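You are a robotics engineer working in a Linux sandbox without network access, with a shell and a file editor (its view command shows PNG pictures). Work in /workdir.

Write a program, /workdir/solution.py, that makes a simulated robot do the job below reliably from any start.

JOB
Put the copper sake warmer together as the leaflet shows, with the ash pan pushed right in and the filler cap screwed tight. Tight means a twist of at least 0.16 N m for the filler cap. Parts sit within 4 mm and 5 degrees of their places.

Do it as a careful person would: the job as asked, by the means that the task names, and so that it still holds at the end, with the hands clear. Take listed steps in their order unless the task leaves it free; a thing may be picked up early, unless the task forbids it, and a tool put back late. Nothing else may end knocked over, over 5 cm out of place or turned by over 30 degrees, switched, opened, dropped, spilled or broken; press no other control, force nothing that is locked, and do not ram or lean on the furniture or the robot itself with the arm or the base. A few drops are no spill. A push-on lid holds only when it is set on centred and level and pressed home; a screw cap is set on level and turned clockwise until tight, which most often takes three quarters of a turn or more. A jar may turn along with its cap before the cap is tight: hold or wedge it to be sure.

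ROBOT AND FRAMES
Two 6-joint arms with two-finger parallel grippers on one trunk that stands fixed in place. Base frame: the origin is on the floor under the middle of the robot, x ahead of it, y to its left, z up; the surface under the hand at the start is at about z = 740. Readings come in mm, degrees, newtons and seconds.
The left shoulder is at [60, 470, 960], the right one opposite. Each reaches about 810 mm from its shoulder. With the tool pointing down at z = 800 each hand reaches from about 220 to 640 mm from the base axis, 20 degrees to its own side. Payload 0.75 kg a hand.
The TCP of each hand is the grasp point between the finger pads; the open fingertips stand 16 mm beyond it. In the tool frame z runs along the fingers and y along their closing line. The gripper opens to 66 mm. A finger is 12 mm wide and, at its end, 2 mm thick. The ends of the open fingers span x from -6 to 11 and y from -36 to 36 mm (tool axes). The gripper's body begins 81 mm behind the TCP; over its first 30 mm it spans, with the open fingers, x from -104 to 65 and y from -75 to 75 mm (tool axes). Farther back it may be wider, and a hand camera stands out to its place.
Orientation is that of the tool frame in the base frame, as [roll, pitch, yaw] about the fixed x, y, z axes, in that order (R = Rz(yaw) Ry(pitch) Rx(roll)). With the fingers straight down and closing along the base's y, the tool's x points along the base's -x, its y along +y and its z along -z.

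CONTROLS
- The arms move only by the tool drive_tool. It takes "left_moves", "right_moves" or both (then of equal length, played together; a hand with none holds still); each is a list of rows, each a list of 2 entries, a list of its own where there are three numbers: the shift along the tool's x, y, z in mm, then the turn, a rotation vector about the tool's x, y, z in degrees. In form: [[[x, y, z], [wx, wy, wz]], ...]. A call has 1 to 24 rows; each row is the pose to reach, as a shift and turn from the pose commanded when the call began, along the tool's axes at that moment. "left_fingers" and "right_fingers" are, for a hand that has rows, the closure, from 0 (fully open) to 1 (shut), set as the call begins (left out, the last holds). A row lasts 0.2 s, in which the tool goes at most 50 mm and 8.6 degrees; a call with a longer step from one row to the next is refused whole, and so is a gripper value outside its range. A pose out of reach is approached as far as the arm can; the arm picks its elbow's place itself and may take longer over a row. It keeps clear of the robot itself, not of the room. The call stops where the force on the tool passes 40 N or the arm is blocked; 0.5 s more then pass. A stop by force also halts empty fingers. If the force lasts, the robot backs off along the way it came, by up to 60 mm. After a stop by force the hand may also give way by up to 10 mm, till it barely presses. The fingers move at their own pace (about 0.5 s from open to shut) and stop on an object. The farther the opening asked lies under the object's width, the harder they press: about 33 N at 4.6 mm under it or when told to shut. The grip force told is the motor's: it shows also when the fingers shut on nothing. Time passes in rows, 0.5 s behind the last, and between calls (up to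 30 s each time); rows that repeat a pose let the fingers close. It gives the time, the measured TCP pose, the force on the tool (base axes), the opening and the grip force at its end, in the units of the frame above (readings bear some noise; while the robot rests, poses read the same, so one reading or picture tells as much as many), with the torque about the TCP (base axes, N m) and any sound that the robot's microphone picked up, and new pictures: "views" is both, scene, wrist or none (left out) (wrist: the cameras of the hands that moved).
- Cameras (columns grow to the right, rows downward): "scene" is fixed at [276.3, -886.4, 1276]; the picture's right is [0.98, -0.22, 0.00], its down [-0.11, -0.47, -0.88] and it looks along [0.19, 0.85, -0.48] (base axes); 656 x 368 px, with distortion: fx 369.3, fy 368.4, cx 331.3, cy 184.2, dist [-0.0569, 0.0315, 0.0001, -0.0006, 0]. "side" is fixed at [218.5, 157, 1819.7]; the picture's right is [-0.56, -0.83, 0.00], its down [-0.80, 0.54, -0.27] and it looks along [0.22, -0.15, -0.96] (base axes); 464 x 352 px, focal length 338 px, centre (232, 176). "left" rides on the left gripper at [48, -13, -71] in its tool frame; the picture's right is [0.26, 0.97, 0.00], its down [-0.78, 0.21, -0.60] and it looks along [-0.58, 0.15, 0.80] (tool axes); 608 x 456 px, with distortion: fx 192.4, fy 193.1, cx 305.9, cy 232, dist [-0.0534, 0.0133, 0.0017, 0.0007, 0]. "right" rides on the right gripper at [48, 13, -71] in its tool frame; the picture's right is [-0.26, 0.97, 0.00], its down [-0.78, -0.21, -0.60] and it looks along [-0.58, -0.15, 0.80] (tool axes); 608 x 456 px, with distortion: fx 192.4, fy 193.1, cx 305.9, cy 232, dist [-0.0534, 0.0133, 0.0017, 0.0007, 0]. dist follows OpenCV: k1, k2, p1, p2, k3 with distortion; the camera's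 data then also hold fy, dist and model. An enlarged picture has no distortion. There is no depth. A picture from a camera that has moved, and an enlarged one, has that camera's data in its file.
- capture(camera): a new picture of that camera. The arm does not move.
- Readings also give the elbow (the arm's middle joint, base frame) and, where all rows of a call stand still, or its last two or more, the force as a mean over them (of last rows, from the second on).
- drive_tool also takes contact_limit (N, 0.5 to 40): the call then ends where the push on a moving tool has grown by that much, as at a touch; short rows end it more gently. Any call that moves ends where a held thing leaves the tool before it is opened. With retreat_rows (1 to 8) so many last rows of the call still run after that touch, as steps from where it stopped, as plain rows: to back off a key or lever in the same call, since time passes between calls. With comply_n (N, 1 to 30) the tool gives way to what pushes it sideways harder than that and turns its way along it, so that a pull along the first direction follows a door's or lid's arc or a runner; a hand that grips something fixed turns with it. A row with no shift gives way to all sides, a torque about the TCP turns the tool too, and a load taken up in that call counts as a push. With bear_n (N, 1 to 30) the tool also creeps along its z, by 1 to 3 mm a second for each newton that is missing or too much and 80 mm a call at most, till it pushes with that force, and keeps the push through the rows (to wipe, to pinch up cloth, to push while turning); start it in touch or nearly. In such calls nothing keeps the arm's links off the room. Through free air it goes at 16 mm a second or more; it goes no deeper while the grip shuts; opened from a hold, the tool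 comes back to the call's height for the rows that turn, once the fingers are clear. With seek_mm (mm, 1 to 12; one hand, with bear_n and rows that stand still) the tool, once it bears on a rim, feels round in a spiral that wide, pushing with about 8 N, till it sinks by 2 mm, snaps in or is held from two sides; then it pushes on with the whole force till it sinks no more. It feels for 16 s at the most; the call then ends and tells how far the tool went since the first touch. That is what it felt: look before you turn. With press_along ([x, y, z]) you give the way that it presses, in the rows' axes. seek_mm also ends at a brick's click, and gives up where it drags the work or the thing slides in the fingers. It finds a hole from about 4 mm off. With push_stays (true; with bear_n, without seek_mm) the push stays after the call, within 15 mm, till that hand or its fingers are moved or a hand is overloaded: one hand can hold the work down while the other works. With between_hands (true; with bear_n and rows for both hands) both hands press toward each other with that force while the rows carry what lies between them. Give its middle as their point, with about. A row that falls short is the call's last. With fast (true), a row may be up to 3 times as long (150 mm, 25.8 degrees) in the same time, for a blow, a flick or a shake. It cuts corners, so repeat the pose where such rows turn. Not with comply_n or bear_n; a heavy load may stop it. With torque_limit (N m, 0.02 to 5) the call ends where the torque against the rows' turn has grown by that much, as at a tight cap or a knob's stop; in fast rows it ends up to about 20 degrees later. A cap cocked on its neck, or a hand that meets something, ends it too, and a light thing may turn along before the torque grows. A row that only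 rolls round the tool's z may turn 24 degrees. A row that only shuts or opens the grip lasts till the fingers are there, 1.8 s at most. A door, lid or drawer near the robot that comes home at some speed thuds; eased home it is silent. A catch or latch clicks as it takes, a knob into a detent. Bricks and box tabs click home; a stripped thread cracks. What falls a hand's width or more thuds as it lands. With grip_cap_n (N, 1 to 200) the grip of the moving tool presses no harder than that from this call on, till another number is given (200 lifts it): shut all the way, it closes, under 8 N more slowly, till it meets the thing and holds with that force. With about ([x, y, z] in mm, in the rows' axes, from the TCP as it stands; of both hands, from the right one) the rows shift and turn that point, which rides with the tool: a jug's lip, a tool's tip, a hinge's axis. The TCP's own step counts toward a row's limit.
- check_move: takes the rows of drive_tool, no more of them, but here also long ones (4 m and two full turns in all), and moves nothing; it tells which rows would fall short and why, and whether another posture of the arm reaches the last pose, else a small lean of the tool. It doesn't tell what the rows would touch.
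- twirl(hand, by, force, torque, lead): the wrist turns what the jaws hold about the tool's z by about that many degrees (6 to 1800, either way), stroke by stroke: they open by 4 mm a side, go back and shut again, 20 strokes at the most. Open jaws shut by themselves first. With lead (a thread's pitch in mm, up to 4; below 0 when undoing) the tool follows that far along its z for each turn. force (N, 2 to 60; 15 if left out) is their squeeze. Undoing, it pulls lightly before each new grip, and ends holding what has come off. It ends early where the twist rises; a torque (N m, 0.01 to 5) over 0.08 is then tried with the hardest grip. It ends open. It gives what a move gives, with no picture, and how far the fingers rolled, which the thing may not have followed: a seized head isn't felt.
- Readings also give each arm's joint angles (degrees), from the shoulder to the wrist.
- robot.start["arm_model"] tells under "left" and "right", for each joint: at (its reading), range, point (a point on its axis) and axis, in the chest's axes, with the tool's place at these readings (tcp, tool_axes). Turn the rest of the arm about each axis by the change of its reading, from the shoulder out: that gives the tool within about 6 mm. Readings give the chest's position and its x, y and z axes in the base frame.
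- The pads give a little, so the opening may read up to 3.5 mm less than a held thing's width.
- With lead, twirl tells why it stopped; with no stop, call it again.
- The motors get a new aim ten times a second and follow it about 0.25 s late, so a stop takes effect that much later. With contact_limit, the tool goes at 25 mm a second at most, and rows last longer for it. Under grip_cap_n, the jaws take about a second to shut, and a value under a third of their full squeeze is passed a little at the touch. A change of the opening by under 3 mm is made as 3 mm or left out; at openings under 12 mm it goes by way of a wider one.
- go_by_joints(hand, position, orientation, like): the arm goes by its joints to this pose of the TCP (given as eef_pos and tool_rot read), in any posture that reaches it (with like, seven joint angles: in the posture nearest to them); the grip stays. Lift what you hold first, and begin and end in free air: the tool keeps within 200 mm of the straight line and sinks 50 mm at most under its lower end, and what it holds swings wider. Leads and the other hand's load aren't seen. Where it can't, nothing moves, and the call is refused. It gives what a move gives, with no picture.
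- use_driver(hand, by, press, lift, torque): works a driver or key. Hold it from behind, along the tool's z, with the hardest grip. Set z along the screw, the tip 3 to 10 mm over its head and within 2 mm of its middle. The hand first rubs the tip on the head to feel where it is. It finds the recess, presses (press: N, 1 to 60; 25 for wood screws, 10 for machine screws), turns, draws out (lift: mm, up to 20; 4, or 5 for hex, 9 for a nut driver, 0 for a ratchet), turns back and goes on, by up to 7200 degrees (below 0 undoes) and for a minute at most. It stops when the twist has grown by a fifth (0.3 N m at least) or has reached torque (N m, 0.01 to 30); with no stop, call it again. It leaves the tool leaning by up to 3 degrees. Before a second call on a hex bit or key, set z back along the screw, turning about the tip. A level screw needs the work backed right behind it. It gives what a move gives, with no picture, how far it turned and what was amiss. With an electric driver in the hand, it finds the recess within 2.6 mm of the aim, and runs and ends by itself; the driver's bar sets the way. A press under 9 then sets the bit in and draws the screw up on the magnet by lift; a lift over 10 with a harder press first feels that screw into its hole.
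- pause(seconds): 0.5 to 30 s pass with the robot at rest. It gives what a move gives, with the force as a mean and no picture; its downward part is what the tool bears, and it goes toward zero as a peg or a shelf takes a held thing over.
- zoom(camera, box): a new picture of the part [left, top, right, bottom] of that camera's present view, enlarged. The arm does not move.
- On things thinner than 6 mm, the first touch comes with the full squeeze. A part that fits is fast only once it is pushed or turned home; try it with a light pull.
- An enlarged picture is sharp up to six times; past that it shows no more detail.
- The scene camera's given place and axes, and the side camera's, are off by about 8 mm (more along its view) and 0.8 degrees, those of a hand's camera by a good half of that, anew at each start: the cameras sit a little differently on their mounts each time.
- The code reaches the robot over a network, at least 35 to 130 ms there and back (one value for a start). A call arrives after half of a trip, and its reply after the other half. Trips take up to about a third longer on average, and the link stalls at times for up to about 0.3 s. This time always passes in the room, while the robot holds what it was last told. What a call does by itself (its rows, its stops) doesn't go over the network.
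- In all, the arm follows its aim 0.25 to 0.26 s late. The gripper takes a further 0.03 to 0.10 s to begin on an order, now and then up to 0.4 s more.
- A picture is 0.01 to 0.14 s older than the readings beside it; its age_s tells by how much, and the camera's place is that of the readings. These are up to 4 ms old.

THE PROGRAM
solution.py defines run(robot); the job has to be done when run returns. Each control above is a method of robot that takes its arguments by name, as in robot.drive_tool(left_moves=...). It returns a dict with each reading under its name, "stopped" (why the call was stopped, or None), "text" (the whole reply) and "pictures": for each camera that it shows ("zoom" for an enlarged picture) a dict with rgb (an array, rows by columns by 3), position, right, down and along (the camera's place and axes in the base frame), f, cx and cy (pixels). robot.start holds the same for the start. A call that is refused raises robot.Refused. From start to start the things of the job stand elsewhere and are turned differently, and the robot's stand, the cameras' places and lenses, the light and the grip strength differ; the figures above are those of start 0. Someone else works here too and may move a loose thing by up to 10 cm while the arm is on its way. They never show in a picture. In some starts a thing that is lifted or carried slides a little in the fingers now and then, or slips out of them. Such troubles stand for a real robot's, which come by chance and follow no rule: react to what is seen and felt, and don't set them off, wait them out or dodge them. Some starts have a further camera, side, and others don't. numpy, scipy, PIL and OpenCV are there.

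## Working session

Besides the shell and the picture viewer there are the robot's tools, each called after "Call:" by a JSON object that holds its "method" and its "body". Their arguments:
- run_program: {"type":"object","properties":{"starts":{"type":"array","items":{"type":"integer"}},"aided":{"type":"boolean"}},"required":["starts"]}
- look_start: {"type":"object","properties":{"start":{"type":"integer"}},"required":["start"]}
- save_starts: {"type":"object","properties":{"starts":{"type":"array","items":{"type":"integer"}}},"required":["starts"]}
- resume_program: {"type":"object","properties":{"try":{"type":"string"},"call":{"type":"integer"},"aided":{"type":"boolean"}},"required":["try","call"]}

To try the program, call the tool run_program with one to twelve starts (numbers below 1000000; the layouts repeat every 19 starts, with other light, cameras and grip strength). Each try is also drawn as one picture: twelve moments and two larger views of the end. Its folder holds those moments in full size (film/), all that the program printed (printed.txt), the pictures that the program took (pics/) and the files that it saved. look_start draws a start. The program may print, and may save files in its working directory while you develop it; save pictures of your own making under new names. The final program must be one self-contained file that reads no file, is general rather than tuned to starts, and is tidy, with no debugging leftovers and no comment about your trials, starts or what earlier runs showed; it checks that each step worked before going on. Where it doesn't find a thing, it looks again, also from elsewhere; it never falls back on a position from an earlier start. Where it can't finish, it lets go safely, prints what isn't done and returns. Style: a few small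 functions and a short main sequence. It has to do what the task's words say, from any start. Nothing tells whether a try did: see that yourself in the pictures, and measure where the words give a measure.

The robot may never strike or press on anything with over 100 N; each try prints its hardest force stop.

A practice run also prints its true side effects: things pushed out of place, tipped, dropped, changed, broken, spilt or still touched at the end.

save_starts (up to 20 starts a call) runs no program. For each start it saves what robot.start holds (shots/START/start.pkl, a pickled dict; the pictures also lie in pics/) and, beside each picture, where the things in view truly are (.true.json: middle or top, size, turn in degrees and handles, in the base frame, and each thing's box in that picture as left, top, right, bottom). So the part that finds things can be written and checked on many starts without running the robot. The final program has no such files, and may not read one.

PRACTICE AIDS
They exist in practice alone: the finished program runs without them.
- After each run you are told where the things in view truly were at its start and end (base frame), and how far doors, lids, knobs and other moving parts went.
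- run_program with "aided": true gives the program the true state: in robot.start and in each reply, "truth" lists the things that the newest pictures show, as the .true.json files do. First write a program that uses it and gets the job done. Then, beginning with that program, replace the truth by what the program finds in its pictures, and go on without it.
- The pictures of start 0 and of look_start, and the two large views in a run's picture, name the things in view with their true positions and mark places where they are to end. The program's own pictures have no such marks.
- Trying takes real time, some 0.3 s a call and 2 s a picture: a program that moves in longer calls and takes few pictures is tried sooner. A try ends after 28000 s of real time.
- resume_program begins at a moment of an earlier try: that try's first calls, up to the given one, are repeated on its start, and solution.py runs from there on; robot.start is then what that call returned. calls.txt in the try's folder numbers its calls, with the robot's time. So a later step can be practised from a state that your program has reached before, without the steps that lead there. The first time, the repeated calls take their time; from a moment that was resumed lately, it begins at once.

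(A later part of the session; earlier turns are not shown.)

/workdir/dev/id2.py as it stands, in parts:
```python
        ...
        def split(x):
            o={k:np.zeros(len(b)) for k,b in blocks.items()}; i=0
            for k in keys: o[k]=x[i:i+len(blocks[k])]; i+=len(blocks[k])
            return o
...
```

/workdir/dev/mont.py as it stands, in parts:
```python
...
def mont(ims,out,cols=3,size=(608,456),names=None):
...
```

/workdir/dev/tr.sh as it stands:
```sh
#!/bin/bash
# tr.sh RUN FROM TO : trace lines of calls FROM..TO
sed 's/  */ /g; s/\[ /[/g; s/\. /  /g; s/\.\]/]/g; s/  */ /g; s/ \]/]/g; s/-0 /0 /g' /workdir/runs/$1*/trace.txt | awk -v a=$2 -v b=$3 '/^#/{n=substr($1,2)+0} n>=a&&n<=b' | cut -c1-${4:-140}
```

Call:
{"method": "run_program", "body": {"starts": [111,112,113,114,115,116,117,118,119,120,121,122], "aided": false}}

```text
start 111: the program ran to its end; ended at 1057 s after 662 calls; force stops 0; side effects: none; picture: runs/097_start111/film.png
truly, at the start (base frame, mm): copper warmer body middle [602.0, -95.0, 809.0], turned -71.0 degrees; ash pan middle [486.0, 143.0, 755.0], turned -83.0 degrees; iron fire pot middle [528.0, 336.0, 778.0], turned -104.0 degrees; charcoal briquette middle [527.0, 258.0, 763.0], turned -89.0 degrees; snack grill middle [649.0, 168.0, 772.0], turned -7.0 degrees; bath cover middle [463.0, -401.0, 757.0], turned -79.0 degrees; tin beaker middle [618.0, -319.0, 798.0], turned -87.0 degrees; beaker lid middle [420.0, -146.0, 754.0], turned -75.0 degrees; tin beaker middle [675.0, -391.0, 798.0], turned -82.0 degrees; beaker lid middle [319.0, -110.0, 754.0], turned -98.0 degrees; sake thermometer middle [629.0, 354.0, 786.0], turned -90.0 degrees; filler cap middle [410.0, 7.0, 749.0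], turned -79.0 degrees
truly, at the end (base frame, mm): copper warmer body middle [468.0, -7.0, 809.0], turned -118.0 degrees; ash pan middle [475.0, 102.0, 768.0], turned -118.0 degrees; iron fire pot middle [515.0, 81.0, 844.0], turned -132.0 degrees; charcoal briquette middle [515.0, 81.0, 875.0], turned -102.0 degrees; snack grill middle [516.0, 81.0, 882.0], turned -118.0 degrees; bath cover middle [457.0, -28.0, 876.0], turned -118.0 degrees; tin beaker middle [493.0, -10.0, 842.0], turned -56.0 degrees; beaker lid middle [464.0, -68.0, 907.0], turned -73.0 degrees; tin beaker middle [463.0, -68.0, 842.0], turned -35.0 degrees; beaker lid middle [493.0, -10.0, 907.0], turned -115.0 degrees; sake thermometer middle [408.0, -43.0, 841.0], turned -117.0 degrees; filler cap middle [404.0, -128.0, 876.0], turned -49.0 degrees
Trying again, as the beaker lid is not where it was.
Trying again, as the beaker lid does not sit in its place.

start 112: the program ran to its end; ended at 1020 s after 686 calls; force stops 0; side effects: none; picture: runs/097_start112/film.png
truly, at the start (base frame, mm): copper warmer body middle [613.0, -89.0, 809.0], turned -78.0 degrees; ash pan middle [426.0, 189.0, 755.0], turned -98.0 degrees; iron fire pot middle [526.0, 333.0, 778.0], turned -80.0 degrees; charcoal briquette middle [414.0, 282.0, 763.0], turned -73.0 degrees; snack grill middle [639.0, 253.0, 772.0], turned -14.0 degrees; bath cover middle [441.0, -354.0, 757.0], turned -98.0 degrees; tin beaker middle [682.0, -325.0, 798.0], turned -71.0 degrees; beaker lid middle [357.0, -17.0, 754.0], turned -75.0 degrees; tin beaker middle [571.0, -438.0, 798.0], turned -58.0 degrees; beaker lid middle [391.0, -111.0, 754.0], turned -81.0 degrees; sake thermometer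 middle [629.0, 354.0, 786.0], turned -90.0 degrees; filler cap middle [446.0, -31.0, 749.0], turned -109.0 degrees
truly, at the end (base frame, mm): copper warmer body middle [467.0, 13.0, 809.0], turned -116.0 degrees; ash pan middle [471.0, 122.0, 768.0], turned -116.0 degrees; iron fire pot middle [510.0, 102.0, 844.0], turned -106.0 degrees; charcoal briquette middle [511.0, 102.0, 875.0], turned -84.0 degrees; snack grill middle [511.0, 102.0, 882.0], turned -116.0 degrees; bath cover middle [457.0, -9.0, 876.0], turned -116.0 degrees; tin beaker middle [463.0, -48.0, 842.0], turned -34.0 degrees; beaker lid middle [493.0, 11.0, 907.0], turned -86.0 degrees; tin beaker middle [493.0, 11.0, 842.0], turned -9.0 degrees; beaker lid middle [464.0, -48.0, 907.0], turned -78.0 degrees; sake thermometer middle [409.0, -25.0, 841.0], turned -117.0 degrees; filler cap middle [407.0, -111.0, 876.0], turned -68.0 degrees
Trying again, as the body is not where it was.

start 113: the program ran to its end; ended at 1004 s after 710 calls; force stops 0; side effects: none; picture: runs/097_start113/film.png
truly, at the start (base frame, mm): copper warmer body middle [592.0, -54.0, 809.0], turned -82.0 degrees; ash pan middle [387.0, 102.0, 755.0], turned -96.0 degrees; iron fire pot middle [516.0, 305.0, 778.0], turned -101.0 degrees; charcoal briquette middle [543.0, 194.0, 763.0], turned -109.0 degrees; snack grill middle [653.0, 243.0, 772.0], turned 4.0 degrees; bath cover middle [491.0, -398.0, 757.0], turned -91.0 degrees; tin beaker middle [635.0, -288.0, 798.0], turned -121.0 degrees; beaker lid middle [401.0, -77.0, 754.0], turned -60.0 degrees; tin beaker middle [632.0, -374.0, 798.0], turned -61.0 degrees; beaker lid middle [339.0, -176.0, 754.0], turned -83.0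 degrees; sake thermometer middle [629.0, 354.0, 786.0], turned -90.0 degrees; filler cap middle [413.0, 11.0, 749.0], turned -105.0 degrees
truly, at the end (base frame, mm): copper warmer body middle [458.0, -28.0, 809.0], turned -115.0 degrees; ash pan middle [459.0, 81.0, 768.0], turned -115.0 degrees; iron fire pot middle [501.0, 62.0, 844.0], turned -126.0 degrees; charcoal briquette middle [502.0, 62.0, 875.0], turned -105.0 degrees; snack grill middle [501.0, 62.0, 882.0], turned 65.0 degrees; bath cover middle [447.0, -51.0, 876.0], turned -115.0 degrees; tin beaker middle [453.0, -91.0, 842.0], turned -84.0 degrees; beaker lid middle [483.0, -30.0, 907.0], turned -55.0 degrees; tin beaker middle [482.0, -30.0, 842.0], turned -27.0 degrees; beaker lid middle [453.0, -91.0, 907.0], turned -80.0 degrees; sake thermometer middle [399.0, -68.0, 841.0], turned -115.0 degrees; filler cap middle [399.0, -153.0, 876.0], turned -124.0 degrees
Trying again, as the ash pan is not where it was.

start 114: the program ran to its end; ended at 963 s after 657 calls; force stops 0; side effects: none; picture: runs/097_start114/film.png
truly, at the start (base frame, mm): copper warmer body middle [568.0, -74.0, 809.0], turned -84.0 degrees; ash pan middle [412.0, 155.0, 755.0], turned -95.0 degrees; iron fire pot middle [546.0, 289.0, 778.0], turned -104.0 degrees; charcoal briquette middle [412.0, 253.0, 763.0], turned -69.0 degrees; snack grill middle [594.0, 175.0, 772.0], turned 5.0 degrees; bath cover middle [380.0, -369.0, 757.0], turned -106.0 degrees; tin beaker middle [607.0, -323.0, 798.0], turned -64.0 degrees; beaker lid middle [387.0, -62.0, 754.0], turned -103.0 degrees; tin beaker middle [611.0, -430.0, 798.0], turned -95.0 degrees; beaker lid middle [411.0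, -153.0, 754.0], turned -59.0 degrees; sake thermometer middle [629.0, 354.0, 786.0], turned -90.0 degrees; filler cap middle [433.0, 33.0, 749.0], turned -89.0 degrees
truly, at the end (base frame, mm): copper warmer body middle [456.0, -29.0, 809.0], turned -115.0 degrees; ash pan middle [457.0, 80.0, 768.0], turned -115.0 degrees; iron fire pot middle [497.0, 62.0, 844.0], turned -124.0 degrees; charcoal briquette middle [497.0, 61.0, 875.0], turned -79.0 degrees; snack grill middle [498.0, 61.0, 882.0], turned 65.0 degrees; bath cover middle [446.0, -50.0, 876.0], turned -115.0 degrees; tin beaker middle [480.0, -30.0, 842.0], turned -24.0 degrees; beaker lid middle [480.0, -30.0, 907.0], turned -87.0 degrees; tin beaker middle [453.0, -91.0, 842.0], turned -46.0 degrees; beaker lid middle [452.0, -91.0, 907.0], turned -69.0 degrees; sake thermometer middle [397.0, -68.0, 841.0], turned -116.0 degrees; filler cap middle [398.0, -153.0, 876.0], turned -81.0 degrees
Trying again, as the filler cap is not where it was.

start 115: the program ran to its end; ended at 876 s after 617 calls; force stops 0; side effects: none; picture: runs/097_start115/film.png
truly, at the start (base frame, mm): copper warmer body middle [631.0, -73.0, 809.0], turned -67.0 degrees; ash pan middle [512.0, 196.0, 755.0], turned -87.0 degrees; iron fire pot middle [527.0, 335.0, 778.0], turned -92.0 degrees; charcoal briquette middle [417.0, 305.0, 763.0], turned -114.0 degrees; snack grill middle [697.0, 223.0, 772.0], turned 25.0 degrees; bath cover middle [434.0, -391.0, 757.0], turned -110.0 degrees; tin beaker middle [618.0, -300.0, 798.0], turned -73.0 degrees; beaker lid middle [346.0, -24.0, 754.0], turned -118.0 degrees; tin beaker middle [630.0, -419.0, 798.0], turned -114.0 degrees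; beaker lid middle [356.0, -192.0, 754.0], turned -91.0 degrees; sake thermometer middle [629.0, 354.0, 786.0], turned -90.0 degrees; filler cap middle [427.0, 29.0, 749.0], turned -97.0 degrees
truly, at the end (base frame, mm): copper warmer body middle [460.0, 13.0, 809.0], turned -121.0 degrees; ash pan middle [472.0, 122.0, 768.0], turned -121.0 degrees; iron fire pot middle [510.0, 98.0, 844.0], turned -107.0 degrees; charcoal briquette middle [510.0, 97.0, 875.0], turned -115.0 degrees; snack grill middle [512.0, 99.0, 882.0], turned 59.0 degrees; bath cover middle [448.0, -8.0, 876.0], turned -121.0 degrees; tin beaker middle [486.0, 9.0, 842.0], turned -44.0 degrees; beaker lid middle [486.0, 9.0, 907.0], turned -114.0 degrees; tin beaker middle [452.0, -47.0, 842.0], turned -70.0 degrees; beaker lid middle [452.0, -47.0, 907.0], turned -92.0 degrees; sake thermometer middle [398.0, -21.0, 841.0], turned -121.0 degrees; filler cap middle [390.0, -105.0, 876.0], turned -127.0 degrees
Trying again, as the ash pan is not where it was.

start 116: the program ran to its end; ended at 921 s after 615 calls; force stops 0; side effects: none; picture: runs/097_start116/film.png
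truly, at the start (base frame, mm): copper warmer body middle [563.0, -55.0, 809.0], turned -94.0 degrees; ash pan middle [530.0, 188.0, 755.0], turned -90.0 degrees; iron fire pot middle [527.0, 316.0, 778.0], turned -110.0 degrees; charcoal briquette middle [328.0, 192.0, 763.0], turned -103.0 degrees; snack grill middle [739.0, 223.0, 772.0], turned 12.0 degrees; bath cover middle [452.0, -389.0, 757.0], turned -75.0 degrees; tin beaker middle [588.0, -270.0, 798.0], turned -110.0 degrees; beaker lid middle [352.0, -30.0, 754.0], turned -88.0 degrees; tin beaker middle [632.0, -370.0, 798.0], turned -112.0 degrees; beaker lid middle [346.0, -107.0, 754.0], turned -79.0 degrees; sake thermometer middle [629.0, 354.0, 786.0], turned -90.0 degrees; filler cap middle [413.0, -46.0, 749.0], turned -99.0 degrees
truly, at the end (base frame, mm): copper warmer body middle [459.0, -35.0, 809.0], turned -117.0 degrees; ash pan middle [464.0, 74.0, 768.0], turned -117.0 degrees; iron fire pot middle [505.0, 54.0, 844.0], turned -137.0 degrees; charcoal briquette middle [506.0, 55.0, 875.0], turned -98.0 degrees; snack grill middle [504.0, 54.0, 882.0], turned -117.0 degrees; bath cover middle [448.0, -56.0, 876.0], turned -117.0 degrees; tin beaker middle [484.0, -38.0, 842.0], turned -78.0 degrees; beaker lid middle [455.0, -95.0, 907.0], turned -99.0 degrees; tin beaker middle [455.0, -95.0, 842.0], turned -79.0 degrees; beaker lid middle [483.0, -38.0, 907.0], turned -120.0 degrees; sake thermometer middle [400.0, -72.0, 841.0], turned -117.0 degrees; filler cap middle [397.0, -157.0, 876.0], turned -78.0 degrees

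start 117: the program ran to its end; ended at 1784 s after 818 calls; force stops 0; side effects: none; picture: runs/097_start117/film.png
truly, at the start (base frame, mm): copper warmer body middle [656.0, 55.0, 809.0], turned -95.0 degrees; ash pan middle [390.0, 239.0, 755.0], turned -87.0 degrees; iron fire pot middle [529.0, 416.0, 778.0], turned -115.0 degrees; charcoal briquette middle [459.0, 324.0, 763.0], turned -98.0 degrees; snack grill middle [702.0, 308.0, 772.0], turned 10.0 degrees; bath cover middle [470.0, -297.0, 757.0], turned -125.0 degrees; tin beaker middle [617.0, -195.0, 798.0], turned -96.0 degrees; beaker lid middle [352.0, 74.0, 754.0], turned -106.0 degrees; tin beaker middle [616.0, -316.0, 798.0], turned -83.0 degrees; beaker lid middle [373.0, -79.0, 754.0], turned -53.0 degrees; sake thermometer middle [629.0, 454.0, 786.0], turned -90.0 degrees; filler cap middle [468.0, 67.0, 749.0], turned -66.0 degrees
truly, at the end (base frame, mm): copper warmer body middle [474.0, -4.0, 809.0], turned -111.0 degrees; ash pan middle [468.0, 105.0, 768.0], turned -111.0 degrees; iron fire pot middle [509.0, 90.0, 844.0], turned -143.0 degrees; charcoal briquette middle [511.0, 90.0, 875.0], turned -105.0 degrees; snack grill middle [749.0, 328.0, 781.0], turned 166.0 degrees; bath cover middle [470.0, -297.0, 757.0], turned -125.0 degrees; tin beaker middle [617.0, -195.0, 798.0], turned -96.0 degrees; beaker lid middle [361.0, -200.0, 754.0], turned -121.0 degrees; tin beaker middle [616.0, -316.0, 798.0], turned -83.0 degrees; beaker lid middle [280.0, -141.0, 754.0], turned -38.0 degrees; sake thermometer middle [629.0, 454.0, 786.0], turned -90.0 degrees; filler cap middle [280.0, -221.0, 749.0], turned -6.0 degrees
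Trying again, as the grill is not where it was.
Trying again, as the grill is not to be found.
Trying again, as the grill is not where it was.
Trying again, as the grill is not to be found.
Trying again, as the grill is not to be found.
Trying again, as the grill is not to be found.
Trying again, as the briquette is not where it was.
Trying again, as the grill is out of reach.
Trying again, as the grill is not to be found.
Trying again, as the grill is not to be found.
Trying again, as the grill is not to be found.
Trying again, as the grill is not to be found.
Trying again, as the grill is out of reach.
Trying again, as the grill is not to be found.
Stopped, as the grill is not to be found. Not done: the grill, the bath cover, a beaker, a beaker, a beaker lid, a beaker lid, the thermometer, the filler cap

start 118: the program ran to its end; ended at 926 s after 615 calls; force stops 0; side effects: none; picture: runs/097_start118/film.png
truly, at the start (base frame, mm): copper warmer body middle [585.0, -84.0, 809.0], turned -96.0 degrees; ash pan middle [399.0, 167.0, 755.0], turned -66.0 degrees; iron fire pot middle [551.0, 287.0, 778.0], turned -85.0 degrees; charcoal briquette middle [395.0, 286.0, 763.0], turned -81.0 degrees; snack grill middle [715.0, 158.0, 772.0], turned 28.0 degrees; bath cover middle [446.0, -384.0, 757.0], turned -60.0 degrees; tin beaker middle [628.0, -295.0, 798.0], turned -101.0 degrees; beaker lid middle [399.0, -130.0, 754.0], turned -91.0 degrees; tin beaker middle [604.0, -397.0, 798.0], turned -63.0 degrees; beaker lid middle [435.0, -221.0, 754.0], turned -117.0 degrees; sake thermometer middle [629.0, 354.0, 786.0], turned -90.0 degrees; filler cap middle [406.0, -72.0, 749.0], turned -90.0 degrees
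truly, at the end (base frame, mm): copper warmer body middle [467.0, 8.0, 809.0], turned -117.0 degrees; ash pan middle [471.0, 117.0, 768.0], turned -117.0 degrees; iron fire pot middle [512.0, 97.0, 844.0], turned -114.0 degrees; charcoal briquette middle [512.0, 97.0, 875.0], turned -97.0 degrees; snack grill middle [512.0, 97.0, 882.0], turned 63.0 degrees; bath cover middle [456.0, -13.0, 876.0], turned -117.0 degrees; tin beaker middle [463.0, -52.0, 842.0], turned -67.0 degrees; beaker lid middle [463.0, -52.0, 907.0], turned -87.0 degrees; tin beaker middle [491.0, 6.0, 842.0], turned -19.0 degrees; beaker lid middle [491.0, 5.0, 907.0], turned -143.0 degrees; sake thermometer middle [408.0, -30.0, 841.0], turned -117.0 degrees; filler cap middle [405.0, -115.0, 876.0], turned 39.0 degrees
Trying again, as the grill is not where it was.
Trying again, as the ash pan is not where it was.

start 119: the program ran to its end; ended at 924 s after 649 calls; force stops 0; side effects: none; picture: runs/097_start119/film.png
truly, at the start (base frame, mm): copper warmer body middle [621.0, 45.0, 809.0], turned -67.0 degrees; ash pan middle [397.0, 182.0, 755.0], turned -94.0 degrees; iron fire pot middle [551.0, 448.0, 778.0], turned -78.0 degrees; charcoal briquette middle [541.0, 353.0, 763.0], turned -130.0 degrees; snack grill middle [648.0, 306.0, 772.0], turned 7.0 degrees; bath cover middle [392.0, -263.0, 757.0], turned -102.0 degrees; tin beaker middle [547.0, -174.0, 798.0], turned -61.0 degrees; beaker lid middle [420.0, -56.0, 754.0], turned -82.0 degrees; tin beaker middle [553.0, -326.0, 798.0], turned -54.0 degrees; beaker lid middle [421.0, -131.0, 754.0], turned -101.0 degrees; sake thermometer middle [629.0, 454.0, 786.0], turned -90.0 degrees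; filler cap middle [394.0, 67.0, 749.0], turned -69.0 degrees
truly, at the end (base frame, mm): copper warmer body middle [478.0, -9.0, 809.0], turned -119.0 degrees; ash pan middle [488.0, 99.0, 768.0], turned -119.0 degrees; iron fire pot middle [528.0, 77.0, 844.0], turned -121.0 degrees; charcoal briquette middle [528.0, 77.0, 875.0], turned -159.0 degrees; snack grill middle [527.0, 77.0, 882.0], turned 60.0 degrees; bath cover middle [467.0, -31.0, 876.0], turned -119.0 degrees; tin beaker middle [505.0, -12.0, 842.0], turned -45.0 degrees; beaker lid middle [473.0, -70.0, 907.0], turned -84.0 degrees; tin beaker middle [473.0, -71.0, 842.0], turned -24.0 degrees; beaker lid middle [505.0, -12.0, 907.0], turned -145.0 degrees; sake thermometer middle [418.0, -44.0, 841.0], turned -119.0 degrees; filler cap middle [411.0, -130.0, 876.0], turned -76.0 degrees

start 120: the program ran to its end; ended at 882 s after 567 calls; force stops 0; side effects: none; picture: runs/097_start120/film.png
truly, at the start (base frame, mm): copper warmer body middle [582.0, -37.0, 809.0], turned -92.0 degrees; ash pan middle [407.0, 118.0, 755.0], turned -87.0 degrees; iron fire pot middle [551.0, 313.0, 778.0], turned -94.0 degrees; charcoal briquette middle [327.0, 209.0, 763.0], turned -96.0 degrees; snack grill middle [713.0, 225.0, 772.0], turned 39.0 degrees; bath cover middle [445.0, -347.0, 757.0], turned -86.0 degrees; tin beaker middle [581.0, -309.0, 798.0], turned -88.0 degrees; beaker lid middle [404.0, -93.0, 754.0], turned -82.0 degrees; tin beaker middle [562.0, -419.0, 798.0], turned -73.0 degrees; beaker lid middle [348.0, -190.0, 754.0], turned -69.0 degrees; sake thermometer middle [629.0, 354.0, 786.0], turned -90.0 degrees; filler cap middle [388.0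, 25.0, 749.0], turned -73.0 degrees
truly, at the end (base frame, mm): copper warmer body middle [475.0, -9.0, 809.0], turned -115.0 degrees; ash pan middle [476.0, 100.0, 768.0], turned -115.0 degrees; iron fire pot middle [517.0, 82.0, 844.0], turned -118.0 degrees; charcoal briquette middle [518.0, 82.0, 875.0], turned -91.0 degrees; snack grill middle [517.0, 81.0, 882.0], turned 65.0 degrees; bath cover middle [464.0, -31.0, 876.0], turned -115.0 degrees; tin beaker middle [499.0, -11.0, 842.0], turned -53.0 degrees; beaker lid middle [472.0, -71.0, 907.0], turned -91.0 degrees; tin beaker middle [473.0, -71.0, 842.0], turned -23.0 degrees; beaker lid middle [499.0, -10.0, 907.0], turned -123.0 degrees; sake thermometer middle [416.0, -49.0, 841.0], turned -114.0 degrees; filler cap middle [417.0, -133.0, 876.0], turned 14.0 degrees

start 121: the program ran to its end; ended at 1102 s after 705 calls; force stops 0; side effects: none; picture: runs/097_start121/film.png
truly, at the start (base frame, mm): copper warmer body middle [628.0, 24.0, 809.0], turned -86.0 degrees; ash pan middle [409.0, 233.0, 755.0], turned -77.0 degrees; iron fire pot middle [553.0, 389.0, 778.0], turned -102.0 degrees; charcoal briquette middle [448.0, 408.0, 763.0], turned -58.0 degrees; snack grill middle [747.0, 316.0, 772.0], turned -14.0 degrees; bath cover middle [473.0, -297.0, 757.0], turned -78.0 degrees; tin beaker middle [644.0, -217.0, 798.0], turned -83.0 degrees; beaker lid middle [403.0, -40.0, 754.0], turned -76.0 degrees; tin beaker middle [595.0, -333.0, 798.0], turned -90.0 degrees; beaker lid middle [471.0, -136.0, 754.0], turned -98.0 degrees; sake thermometer middle [629.0, 454.0, 786.0], turned -90.0 degrees; filler cap middle [411.0, 95.0, 749.0], turned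 -70.0 degrees
truly, at the end (base frame, mm): copper warmer body middle [471.0, -8.0, 809.0], turned -118.0 degrees; ash pan middle [478.0, 101.0, 768.0], turned -118.0 degrees; iron fire pot middle [518.0, 79.0, 844.0], turned -126.0 degrees; charcoal briquette middle [518.0, 78.0, 875.0], turned -86.0 degrees; snack grill middle [518.0, 81.0, 882.0], turned -118.0 degrees; bath cover middle [460.0, -30.0, 876.0], turned -118.0 degrees; tin beaker middle [496.0, -11.0, 842.0], turned -58.0 degrees; beaker lid middle [496.0, -11.0, 907.0], turned -58.0 degrees; tin beaker middle [465.0, -71.0, 842.0], turned -56.0 degrees; beaker lid middle [465.0, -71.0, 907.0], turned -94.0 degrees; sake thermometer middle [411.0, -46.0, 841.0], turned -117.0 degrees; filler cap middle [407.0, -130.0, 876.0], turned -3.0 degrees
Trying again, as the hand does not get to the filler cap.
Trying again, as the beaker is not where it was.

start 122: the program ran to its end; ended at 1163 s after 787 calls; force stops 0; side effects: none; picture: runs/097_start122/film.png
truly, at the start (base frame, mm): copper warmer body middle [648.0, -162.0, 809.0], turned -102.0 degrees; ash pan middle [421.0, 63.0, 755.0], turned -102.0 degrees; iron fire pot middle [523.0, 179.0, 778.0], turned -110.0 degrees; charcoal briquette middle [438.0, 230.0, 763.0], turned -87.0 degrees; snack grill middle [613.0, 108.0, 772.0], turned 4.0 degrees; bath cover middle [474.0, -460.0, 757.0], turned -97.0 degrees; tin beaker middle [645.0, -374.0, 798.0], turned -118.0 degrees; beaker lid middle [393.0, -246.0, 754.0], turned -125.0 degrees; tin beaker middle [603.0, -513.0, 798.0], turned -99.0 degrees; beaker lid middle [480.0, -321.0, 754.0], turned -70.0 degrees; sake thermometer middle [629.0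, 254.0, 786.0], turned -90.0 degrees; filler cap middle [431.0, -85.0, 749.0], turned -53.0 degrees
truly, at the end (base frame, mm): copper warmer body middle [448.0, -5.0, 809.0], turned -122.0 degrees; ash pan middle [464.0, 102.0, 768.0], turned -122.0 degrees; iron fire pot middle [501.0, 79.0, 844.0], turned -54.0 degrees; charcoal briquette middle [500.0, 79.0, 875.0], turned 85.0 degrees; snack grill middle [502.0, 79.0, 882.0], turned 58.0 degrees; bath cover middle [436.0, -26.0, 876.0], turned -122.0 degrees; tin beaker middle [437.0, -67.0, 842.0], turned -92.0 degrees; beaker lid middle [437.0, -67.0, 907.0], turned -118.0 degrees; tin beaker middle [473.0, -10.0, 842.0], turned -57.0 degrees; beaker lid middle [473.0, -9.0, 907.0], turned -42.0 degrees; sake thermometer middle [385.0, -36.0, 841.0], turned -129.0 degrees; filler cap middle [375.0, -122.0, 876.0], turned -70.0 degrees
Trying again, as the fire pot does not line up.
Trying again, as the briquette is not where it was.
```

View /workdir/runs/097_start117/film.png

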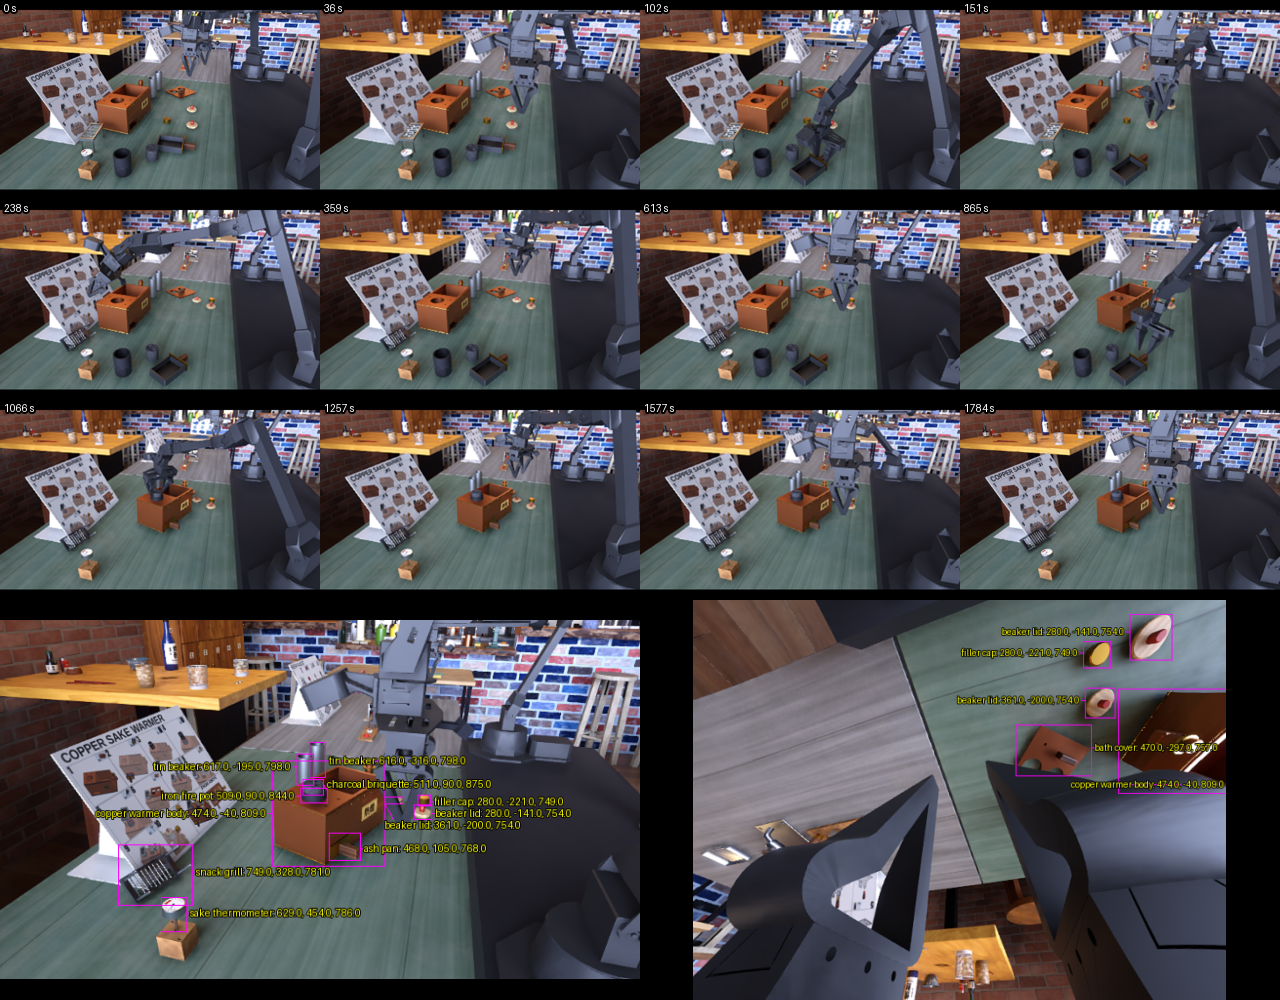

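```bash
cd /workdir && ls dev | head -100; cat dev/tc.sh; cat dev/sol.sh; ls runs/097_start117 runs/097_start117/film; ls runs/097_start117/pics | wc -l; head -5 runs/097_start117/calls.txt | cut -c1-300
```

```text
D.pkl
__pycache__
_b.py
_e.py
_t.py
base.py
build.py
c1.py
c2.py
calib.py
cases.pkl
cases.py
d1.py
d2.py
d3.py
d4.py
dbg.py
dims.py
drop.sh
ed.py
end082.txt
fall.sh
fallback_043.py
fg1.pkl
fg1.py
fg2.py
fg3.py
final.sh
fr1.py
hooks.py
id1.pkl
id1.py
id2.py
jt.py
lv.py
m1.pkl
m1.py
m2.pkl
m2.py
m3.py
m4.pkl
m4.py
main.py
measure.py
models.py
mont.py
plan.py
plot.py
pm.py
rec.py
rect.py
replay.py
rs.py
rs2.py
rs3.py
rs4.py
rs5.py
rs6.py
rs7.py
s1.py
s2.py
s3.py
sol.sh
solution_082.py
src_053
src_063
src_073
src_082
src_096
sum.sh
sv.py
t1.py
t2.py
t3.py
tc.sh
tr.sh
trace.txt
vis.py
#!/bin/bash
# compact trace
/workdir/dev/tr.sh $1 $2 $3 ${4:-125} | sed 's/ w[0-9.]* *$//; s/ see [lr] / /' | awk '{j=($2=="off"); printf "%s%s", (j?" | ":"\n"), (j? $3" "$5 : $0)}'; echo
#!/bin/bash
# sol.sh CKRUN FIRST LAST TRIES  |  sol.sh - LAST TRIES     (ck_k is saved before step k; 0 survey 1 body 2 pan 3 pot 4 briq 5 grill 6 cover 7,8 beakers 9,10 lids 11 therm 12 cap)
if [ "$1" = "-" ]; then C="go(robot,last=$2,tries=$3)"; else D=$(ls -d /workdir/runs/$1*|head -1); C="go(robot,'$D/ck_$2.pkl',$2,$3,$4)"; grep -h "CHECKPOINT $2\$" $D/trace.txt; fi
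printf "import sys; sys.path.insert(0,'/workdir/dev')\nfrom hooks import *\ndef run(robot): $C\n" > /workdir/solution.py
runs/097_start117:
calls.txt
film
film.png
pics
printed.txt
solution.py

runs/097_start117/film:
00_0s.png
01_36s.png
02_102s.png
03_151s.png
04_238s.png
05_359s.png
06_613s.png
07_865s.png
08_1066s.png
09_1257s.png
10_1577s.png
11_1784s.png
652
1 3.8 s drive_tool
2 6.3 s drive_tool
3 6.4 s zoom
4 12.5 s drive_tool
5 12.5 s zoom
```

```bash
cd /workdir && awk '$2>185 && $2<245' runs/097_start117/calls.txt | tr '\n' ';'; echo; ls runs/097_start117/pics | grep png | sed -n 25,60p | tr '\n' ' '; cat dev/mont.py; cat dev/hooks.py
```

```text
99 185.8 s drive_tool;100 187.3 s drive_tool;101 189.3 s drive_tool;102 189.3 s zoom;103 191.2 s drive_tool;104 195.0 s drive_tool;105 197.1 s drive_tool;106 197.2 s zoom;107 199.1 s drive_tool;108 200.2 s drive_tool;109 201.8 s drive_tool;110 203.5 s drive_tool;111 203.6 s zoom;112 207.6 s drive_tool;113 211.1 s drive_tool;114 214.7 s drive_tool;115 216.2 s drive_tool;116 220.2 s drive_tool;117 222.3 s drive_tool;118 222.4 s zoom;119 224.2 s drive_tool;120 224.3 s zoom;121 226.3 s drive_tool;122 227.5 s drive_tool;123 229.0 s drive_tool;124 231.5 s drive_tool;125 232.7 s drive_tool;126 234.4 s drive_tool;127 236.2 s drive_tool;128 238.3 s drive_tool;129 241.1 s drive_tool;130 241.1 s zoom;131 243.2 s drive_tool;132 243.3 s zoom;
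083_zoom.png 088_zoom.png 094_zoom.png 097_zoom.png 101_zoom.png 106_zoom.png 112_zoom.png 118_zoom.png 120_zoom.png 125_zoom.png 130_zoom.png 136_zoom.png 144_zoom.png 146_zoom.png 158_zoom.png 160_zoom.png 162_zoom.png 165_zoom.png 167_zoom.png 169_zoom.png 171_zoom.png 174_zoom.png 176_zoom.png 181_zoom.png 183_zoom.png 185_zoom.png 188_zoom.png 190_zoom.png 192_zoom.png 194_zoom.png 196_zoom.png 198_zoom.png 202_zoom.png 204_zoom.png 206_zoom.png 208_zoom.png import cv2,numpy as np,sys
def mont(ims,out,cols=3,size=(608,456),names=None):
    r=[]
    for k,i in enumerate(ims):
        s=min(size[0]/i.shape[1],size[1]/i.shape[0]); i=cv2.resize(i,None,fx=s,fy=s,interpolation=cv2.INTER_AREA if s<1 else cv2.INTER_CUBIC)
        c=np.zeros((size[1],size[0],3),np.uint8); i=i[:size[1],:size[0]]; c[:i.shape[0],:i.shape[1]]=i
        if names is not None: cv2.putText(c,str(names[k]),(4,16),0,0.55,(0,255,255),1,cv2.LINE_AA)
        r.append(c)
    while len(r)%cols: r.append(r[0]*0)
    cv2.imwrite(out,np.vstack([np.hstack(r[i:i+cols]) for i in range(0,len(r),cols)]))
if __name__=='__main__':
    mont([cv2.imread(f) for f in sys.argv[3:]],sys.argv[1],int(sys.argv[2]),names=[f.split('/')[-1] for f in sys.argv[3:]])
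"""Logging, overlays and checkpoints for practice runs."""
from dbg import *
import re,rec,os,traceback,copy,sys
LOG=open('trace.txt','w'); CASES=open('cases.pkl','wb'); ST={'S':None,'R':None,'view':None,'drawn':[],'base':0}
def say(*a):
    print('#%d'%(ST['R'].n+ST['base']),*a,file=LOG,flush=True)
def flush():
    v=ST['view']
    if v is not None and ST['drawn']:
        os.makedirs('ov',exist_ok=True)
        im=(255*(v.rgb[:,:,::-1]/255.)**.6).astype(np.uint8)
        for px,col in ST['drawn']:
            for u in px: cv2.circle(im,tuple((u*16).round().astype(int)),40 if col==(255,0,255) else 9,col,-1,cv2.LINE_AA,4)
        cv2.imwrite('ov/%03d.jpg'%v.n,im,[1,92])
    ST['view']=None; ST['drawn']=[]
_view=Arm.view
def view(s,points=None):
    flush(); v=_view(s,points); v.n=ST['R'].n+ST['base']; ST['view']=v
    o=[a for a in ST['S'].arms if a is not s][0]; P=apply(inv(v.T)@o.world,hand_points(o.opening)); P=P[v.contains(P)]
    if len(P): ST['drawn'].append((v.pixels(P),(255,0,255)))
    return v
Arm.view=view
_match=Scene.match; _compare=Scene.compare
def compare(s,v,t,*a):
    r=_compare(s,v,t,*a); ST['last']=r; ST.setdefault('all',[]).append(r[0]); return r
def record(s,v,t,before,sh,ok,note=''):
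    if v is ST['view'] and sh is not None:
        key=lambda x:getattr(x,'name',None) or v.arm.opening
        others=[x for x in s.known()+[v.arm.fingers] if x is not t]
        pickle.dump(dict(n=v.n-ST['base'],name=key(t),prior=before,T=inv(v.arm.camera.world)@t.world,ok=ok,share=sh,cam=v.arm.camera.world,carrier=getattr(t.carrier,'name',None),screens=[(key(x),inv(x.world)@v.arm.camera.world) for x in others]),CASES); CASES.flush()
        T=inv(v.arm.camera.world)@t.world; E=visible(v,t.shape,T,s.screens(v.arm,t))
        ST['drawn'].append((v.pixels(apply(T,E[:,:3])),(0,255,0) if ok else (0,0,255)))
        if not ST.get('quiet') and (t is not v.arm.fingers or sh<.5): say('  see',v.arm.name[0],getattr(t,'name','fingers'),note or '%.2f'%sh,'n%d'%len(E),gap(before,T).round(1) if ok else 'NO')
def match(s,v,t,*a,**k):
    before=inv(v.arm.camera.world)@t.world; ok=_match(s,v,t,*a,**k); record(s,v,t,before,ST['last'][0],ok); return ok
_rec=Scene.recognise
def recognise(s,v,t,*a,**k):
    before=inv(v.arm.camera.world)@t.world; ST['all']=[]; ok=False
    try: r=_rec(s,v,t,*a,**k); ok=True; return r
    finally:
        sh=[x for x in ST['all'] if x is not None]
        if sh: record(s,v,t,before,max(sh),ok,'/'.join('%.2f'%x for x in sh))
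        else: say('  see',v.arm.name[0],t.name,'hidden')
Scene.match=match; Scene.compare=compare; Scene.recognise=recognise
_tour=Scene.tour
def tour(s,*a):
    ST['quiet']=True; r=_tour(s,*a); ST['quiet']=False; return r
Scene.tour=tour
_glide=Arm.glide
def glide(s,goal,speed,force):
    w=s.world; x=_glide(s,goal,speed,force); r=ST['R'].last; m=re.search(r'\(row \d+: ([^;(]*)',r['text'])
    if not ST.get('quiet') or m or x: say('  mv',s.name[0],twist(w,goal)[:3].round(0),'miss',twist(goal,s.world).round(1),'F',np.round(r[s.name+'_wrist_force']),'w%.1f'%s.opening,'' if force is None else 'f%.0f'%norm(force),'STOP '+x[-90:] if x else '','SHORT '+m.group(1) if m else '')
    return x
Arm.glide=glide
_grip=Arm.grip
def grip(s,o,*a,**k):
    _grip(s,o,*a,**k); say('  grip',o,'->',s.opening)
Arm.grip=grip
def traced(name):
    f=getattr(M,name)
    def g(*a,**k):
        say(name,*[x.name for x in a if hasattr(x,'name')],*['tilt%.0f hd%.0f'%(np.degrees(np.arccos(-x[2,2])),heading(x[:3,1])-90) for x in a if name=='take' and isinstance(x,np.ndarray)]); return f(*a,**k)
    setattr(M,name,g)
for n in ('take','set_aside','turn_up','carry','leave','line_up','seat','draw_near','recover','slide_in','screw_on'):
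    if hasattr(M,n): traced(n)
_short=M.shortfall
def shortfall(*a):
    r=_short(*a); say('  off %.1f short %.1f'%r); return r
M.shortfall=shortfall
def save(S,tag):
    R=S.robot; S.robot=None
    for a in S.arms: a.robot=None
    pickle.dump((S,R.n+ST['base']),open('ck_%s.pkl'%tag,'wb')); S.robot=R
    for a in S.arms: a.robot=R
    say('CHECKPOINT',tag)
def begin(robot,ck=None):
    R=ST['R']=rec.Recorder(robot)
    if ck is None: S=Scene(R)
    else:
        S,ST['base']=pickle.load(open(ck,'rb')); S.robot=R; S.whim=0; S.ends=getattr(S,'ends',[-550,440])
        for a in S.arms: a.robot=R
        F=Scene(rec_fake())
        for a in S.arms:
            a.fingers.shape=finger_shape(a.drawn); a.pressing=getattr(a,'pressing',False); a.wrist=getattr(a,'wrist',0)
            if a.name+'_eef_pos' in robot.start: a.note(robot.start)
            if not hasattr(a,'mount'):
                st=next(rec.entries(os.path.dirname(ck)+'/log.pkl'))[2]; a.mount=Arm(Fake(st),Belief(),a.name).mount
        for p,q in zip(S.parts,F.parts):
            fallen=getattr(p,'fallen',0)
            for k,v in vars(q).items():
                if k not in('belief','carrier','T','span','found','hold','origin') and not isinstance(v,(Thing,Arm)): setattr(p,k,v)
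            p.arm=getattr(S,q.arm.name); p.origin=getattr(p,'origin',None)
            T=p.T; p.assume(fallen); p.T=T
            if isinstance(p.carrier,Part): p.shape=p.seated
    ST['S']=S; return S
def rec_fake(): return Fake(pickle.load(open('/workdir/shots/0/start.pkl','rb')))
class guard:
    def __enter__(s): return s
    def __exit__(s,t,e,tb):
        flush()
        if t: say(''.join(traceback.format_exception(t,e,tb)[-4:])); print('FAILED',repr(e)[:200])
        return True

_leave=M.leave
def leave(S,part,host,place,*a):
    try: _leave(S,part,host,place,*a)
    finally: say('LEFT',part.name,gap(place,part.T).round(1))
M.leave=leave
_spin=Arm.spin
def spin(s,a,*r,**k):
    x=_spin(s,a,*r,**k); say('  spin %.0f j6 %.1f M %.2f z %.1f w%.1f'%(a,s.wrist,x[s.name+'_wrist_torque'][2],s.reading[2,3],s.opening),(x['stopped'] or '')[:50]); return x
Arm.spin=spin
_call=Arm.call
def call(s,*a,**k):
    r=_call(s,*a,**k)
    for l in r['text'].split('\n'):
        if 'sound' in l or 'heard' in l: say('SOUND',l)
    return r
Arm.call=call
_recover=M.recover
def recover(S,e):
    say('SETBACK',e); _recover(S,e)
M.recover=recover
def go(robot,ck=None,first=0,last=99,tries=2):
    """ck_k is saved before step k; step 0 is the survey"""
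    S=begin(robot,ck)
    with guard():
        for k,(name,step) in enumerate(M.steps(S)):
            if not first<=k<=last: continue
            e=M.persist(S,step,tries)
            if e: say('GAVE UP',name,e); print('GAVE UP',name,'#%d'%(ST['R'].n+ST['base']),e); break
            say('DONE',name); save(S,str(k+1))
        M.persist(S,partial(M.withdraw,S),2)
def go_missing(robot,ck,call,index,first,last,tries=3):
    """resumes after a part has slipped"""
    S=begin(robot,ck); ST['base']=call
    for a in S.arms: a.command=a.reading
    with guard():
        M.recover(S,Missing(S.parts[index]))
        for k,(name,step) in enumerate(M.steps(S)):
            if not first<=k<=last: continue
            e=M.persist(S,step,tries)
            if e: say('GAVE UP',name,e); print('GAVE UP',name,e); break
            say('DONE',name)
        M.persist(S,partial(M.withdraw,S),2)
_support=Scene.support
def support(s,part,T,views,doubt):
    r=_support(s,part,T,views,doubt)
    ST.setdefault('sup',[]).append((round(float(r),2),part.fallen,*T[:2,3].astype(int).tolist()))
    return r
Scene.support=support
_disc=Scene.discover
def discover(s,part,tours,enough,*a):
    ST['sup']=[]; r=_disc(s,part,tours,enough,*a); say('  discover',part.name,enough,r,part.world[:2,3].round(),sorted(ST['sup'])[::-1][:4]); return r
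Scene.discover=discover
_open=Scene.openness
def openness(s,part,views,end):
    r=_open(s,part,views,end); say('  openness',end,'%.2f'%r); return r
Scene.openness=openness
def lay_down(S,part,yaw):
    """practice only: leans a part past its tipping point and lets go"""
    arm=part.arm; T0=part.world; lean={'beaker':35,'fire pot':50,'briquette':60,'grill':38}[part.name]
    goals=[pose(T0[:3,3]+[dx,0,min(27,part.radius)*np.sin(np.radians(lean))+3],UP*yaw)@pose(turn=(0,lean,0))@t for t in part.turns for dx in (0,-40,-80)]
    M.pick_up(S,arm,part,goals,25*UP,STEEP_TILTS); g=M.carry(S,part,goals,25*UP); M.bring(part,g,speed=40); M.let_go(arm,66)
    print('laid',part.name,g[:3,3].round(),round(heading(g[:,2]))); part.put(T0,[1]*6)
def go_fallen(robot,ck,step,index,yaws):
    S=begin(robot,ck); part=S.parts[index]
    with guard():
        for yaw in yaws:
            lay_down(S,part,yaw); M.recover(S,Missing(part)); print('found',part.fallen,part.world[:3,3].round(),round(heading(part.world[:,0])))
            def up():
                while part.fallen: M.turn_up(S,part)
            e=M.persist(S,up,3); print('stood',e,part.world[:3,3].round())
        print(M.persist(S,list(M.steps(S))[step][1],3))
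        M.persist(S,partial(M.withdraw,S),2)
def go_drop(robot,ck,step,index,height,shift=(0,0),last=None):
    """practice only: lets a part fall from a height, then goes on"""
    S=begin(robot,ck); part=S.parts[index]; arm=part.arm
    with guard():
        M.pick_up(S,arm,part,[pose((430,250*np.sign(arm.shoulder[1]),900))@t for t in Part.__dict__.get('x',[pose(turn=UP*a) for a in range(0,360,30)])],25*UP,range(0,35,5))
        arm.move(arm.within_reach(pose((*shift,height-60))@arm.world)); arm.grip(arm.opening+8); arm.call('pause',seconds=3)
        if last is None:
            arm.move(raised(arm.world,60)); S.tour(arm,[(part.world[0,3]-70,abs(part.world[1,3]),1000,0,10)]); return
        print('dropped at',ST['R'].n+ST['base'])
        def first():
            if not first.done: first.done=True; raise Missing(part)
            list(M.steps(S))[step][1]()
        first.done=False; print(M.persist(S,first,5)); M.persist(S,partial(M.withdraw,S),2)
def go_jam(robot,ck,first,last,offsets):
    """practice only: skips the entry check, with the part off its mouth"""
    real=M.enter; offsets=list(offsets)
    def enter(scene,part,host,mouth,way,eyes,within,**k):
        o=offsets.pop(0) if offsets else None
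        if o is None: return real(scene,part,host,mouth,way,eyes,within,**k)
        M.line_up(scene,part,host,pose((*o,0))@mouth,way,eyes,within); M.push(part,host.world@pose((*o,-4))@mouth,-2.5*UP,8); say('FORCED',o)
    M.enter=enter; go(robot,ck,first,last,5)
def go_falls(robot,ck,plan):
    """practice only: plan = {step: (part index, yaws)}"""
    S=begin(robot,ck)
    with guard():
        for step in range(min(plan),max(plan)+1):
            index,yaws=plan.get(step,(0,[])); part=S.parts[index]
            for yaw in yaws:
                lay_down(S,part,yaw)
                def up():
                    if not up.done: up.done=True; raise Missing(part)
                    print('found',part.fallen,part.world[:3,3].round(),round(heading(part.world[:,0])))
                    while part.fallen: M.turn_up(S,part)
                    M.free_hands(S)
                up.done=False; e=M.persist(S,up,6); print('stood',e,part.world[:3,3].round())
                if e: return
            print(step,M.persist(S,list(M.steps(S))[step][1],4))
        M.persist(S,partial(M.withdraw,S),2)
def go_probe(robot,ck,k,n):
    """practice only: how does a beaker get past the catch in its well"""
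    S=begin(robot,ck); part=S.beakers[k]; host=S.cover; place=pose((*WELLS[k],-75.5)); depth=85.5
    with guard():
        place=M.fetch(S,part,host,place,(depth+25)*UP); out=heading(part.world[:3,3]-part.arm.shoulder)
        for i in range(n):
            S.look(part.arm,part,np.vstack([part.corners,host.corners]),host=host)
            M.enter(S,part,host,raised(place,depth),-UP,[part.arm],0.9); d=lambda:-M.shortfall(part,host,raised(place,depth),-UP)[1]
            log=['in %.1f'%d()]
            M.push(part,host.world@raised(place,depth-14),-2*UP,10); log.append('push %.1f'%d())
            for a in np.roll([180,90,0,270],-i):
                if d()>10.5: break
                side=pose(turn=UP*(out+a))[:3,0]
                M.push(part,pose(2.5*side)@host.world@raised(place,depth-13),-2*UP+1.5*side,10); log.append('%d: %.1f'%(a,d()))
            print(*log); M.bring(part,host.world@raised(place,depth+25),speed=30); part.loosen(2)
```

```bash
cd /workdir && ls runs/097_start117/pics | grep png | head -48 | tr '\n' ' '; python3 - <<'E'
import os,glob,sys
sys.path.insert(0,'/workdir/dev')
from mont import *
fs=sorted(glob.glob('/workdir/runs/097_start117/pics/*.png'),key=lambda f:int(os.path.basename(f).split('_')[0]))
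sel=[f for f in fs if 115<=int(os.path.basename(f).split('_')[0])<=172]
print([os.path.basename(f) for f in sel])
mont([cv2.imread(f) for f in sel[:12]],'/tmp/m117.png',4,(456,342),[os.path.basename(f) for f in sel])
E
grep -n zoom runs/097_start117/calls.txt | sed -n 28,48p | tr '\n' ';'
```

```text
000_left.png 000_right.png 000_scene.png 000_side.png 004_zoom.png 007_zoom.png 009_zoom.png 012_zoom.png 014_zoom.png 017_zoom.png 022_zoom.png 025_zoom.png 027_zoom.png 030_zoom.png 032_zoom.png 035_zoom.png 042_zoom.png 044_zoom.png 051_zoom.png 057_zoom.png 063_zoom.png 071_zoom.png 073_zoom.png 078_zoom.png 083_zoom.png 088_zoom.png 094_zoom.png 097_zoom.png 101_zoom.png 106_zoom.png 112_zoom.png 118_zoom.png 120_zoom.png 125_zoom.png 130_zoom.png 136_zoom.png 144_zoom.png 146_zoom.png 158_zoom.png 160_zoom.png 162_zoom.png 165_zoom.png 167_zoom.png 169_zoom.png 171_zoom.png 174_zoom.png 176_zoom.png 181_zoom.png ['118_zoom.png', '120_zoom.png', '125_zoom.png', '130_zoom.png', '136_zoom.png', '144_zoom.png', '146_zoom.png', '158_zoom.png', '160_zoom.png', '162_zoom.png', '165_zoom.png', '167_zoom.png', '169_zoom.png', '171_zoom.png']
95:95 181.1 s zoom;97:97 183.0 s zoom;102:102 189.3 s zoom;106:106 197.2 s zoom;111:111 203.6 s zoom;118:118 222.4 s zoom;120:120 224.3 s zoom;130:130 241.1 s zoom;132:132 243.3 s zoom;134:134 246.5 s zoom;136:136 252.1 s zoom;138:138 255.3 s zoom;140:140 259.0 s zoom;142:142 262.8 s zoom;144:144 265.6 s zoom;146:146 268.4 s zoom;150:150 292.6 s zoom;152:152 294.8 s zoom;154:154 298.0 s zoom;156:156 302.9 s zoom;158:158 305.9 s zoom;
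```

```bash
cd /workdir && python3 - <<'E'
import os,glob,sys
sys.path.insert(0,'/workdir/dev')
from mont import *
fs=sorted(glob.glob('/workdir/runs/097_start117/pics/*zoom.png'),key=lambda f:int(os.path.basename(f).split('_')[0]))
calls=[l.split() for l in open('/workdir/runs/097_start117/calls.txt') if 'zoom' in l]
print(len(fs),len(calls))
sel=list(range(31,43))
mont([cv2.imread(fs[i]) for i in sel],'/tmp/m117.png',4,(456,342),['%s %ss'%(calls[i][0],calls[i][1]) for i in sel])
E
```

```text
322 322
```

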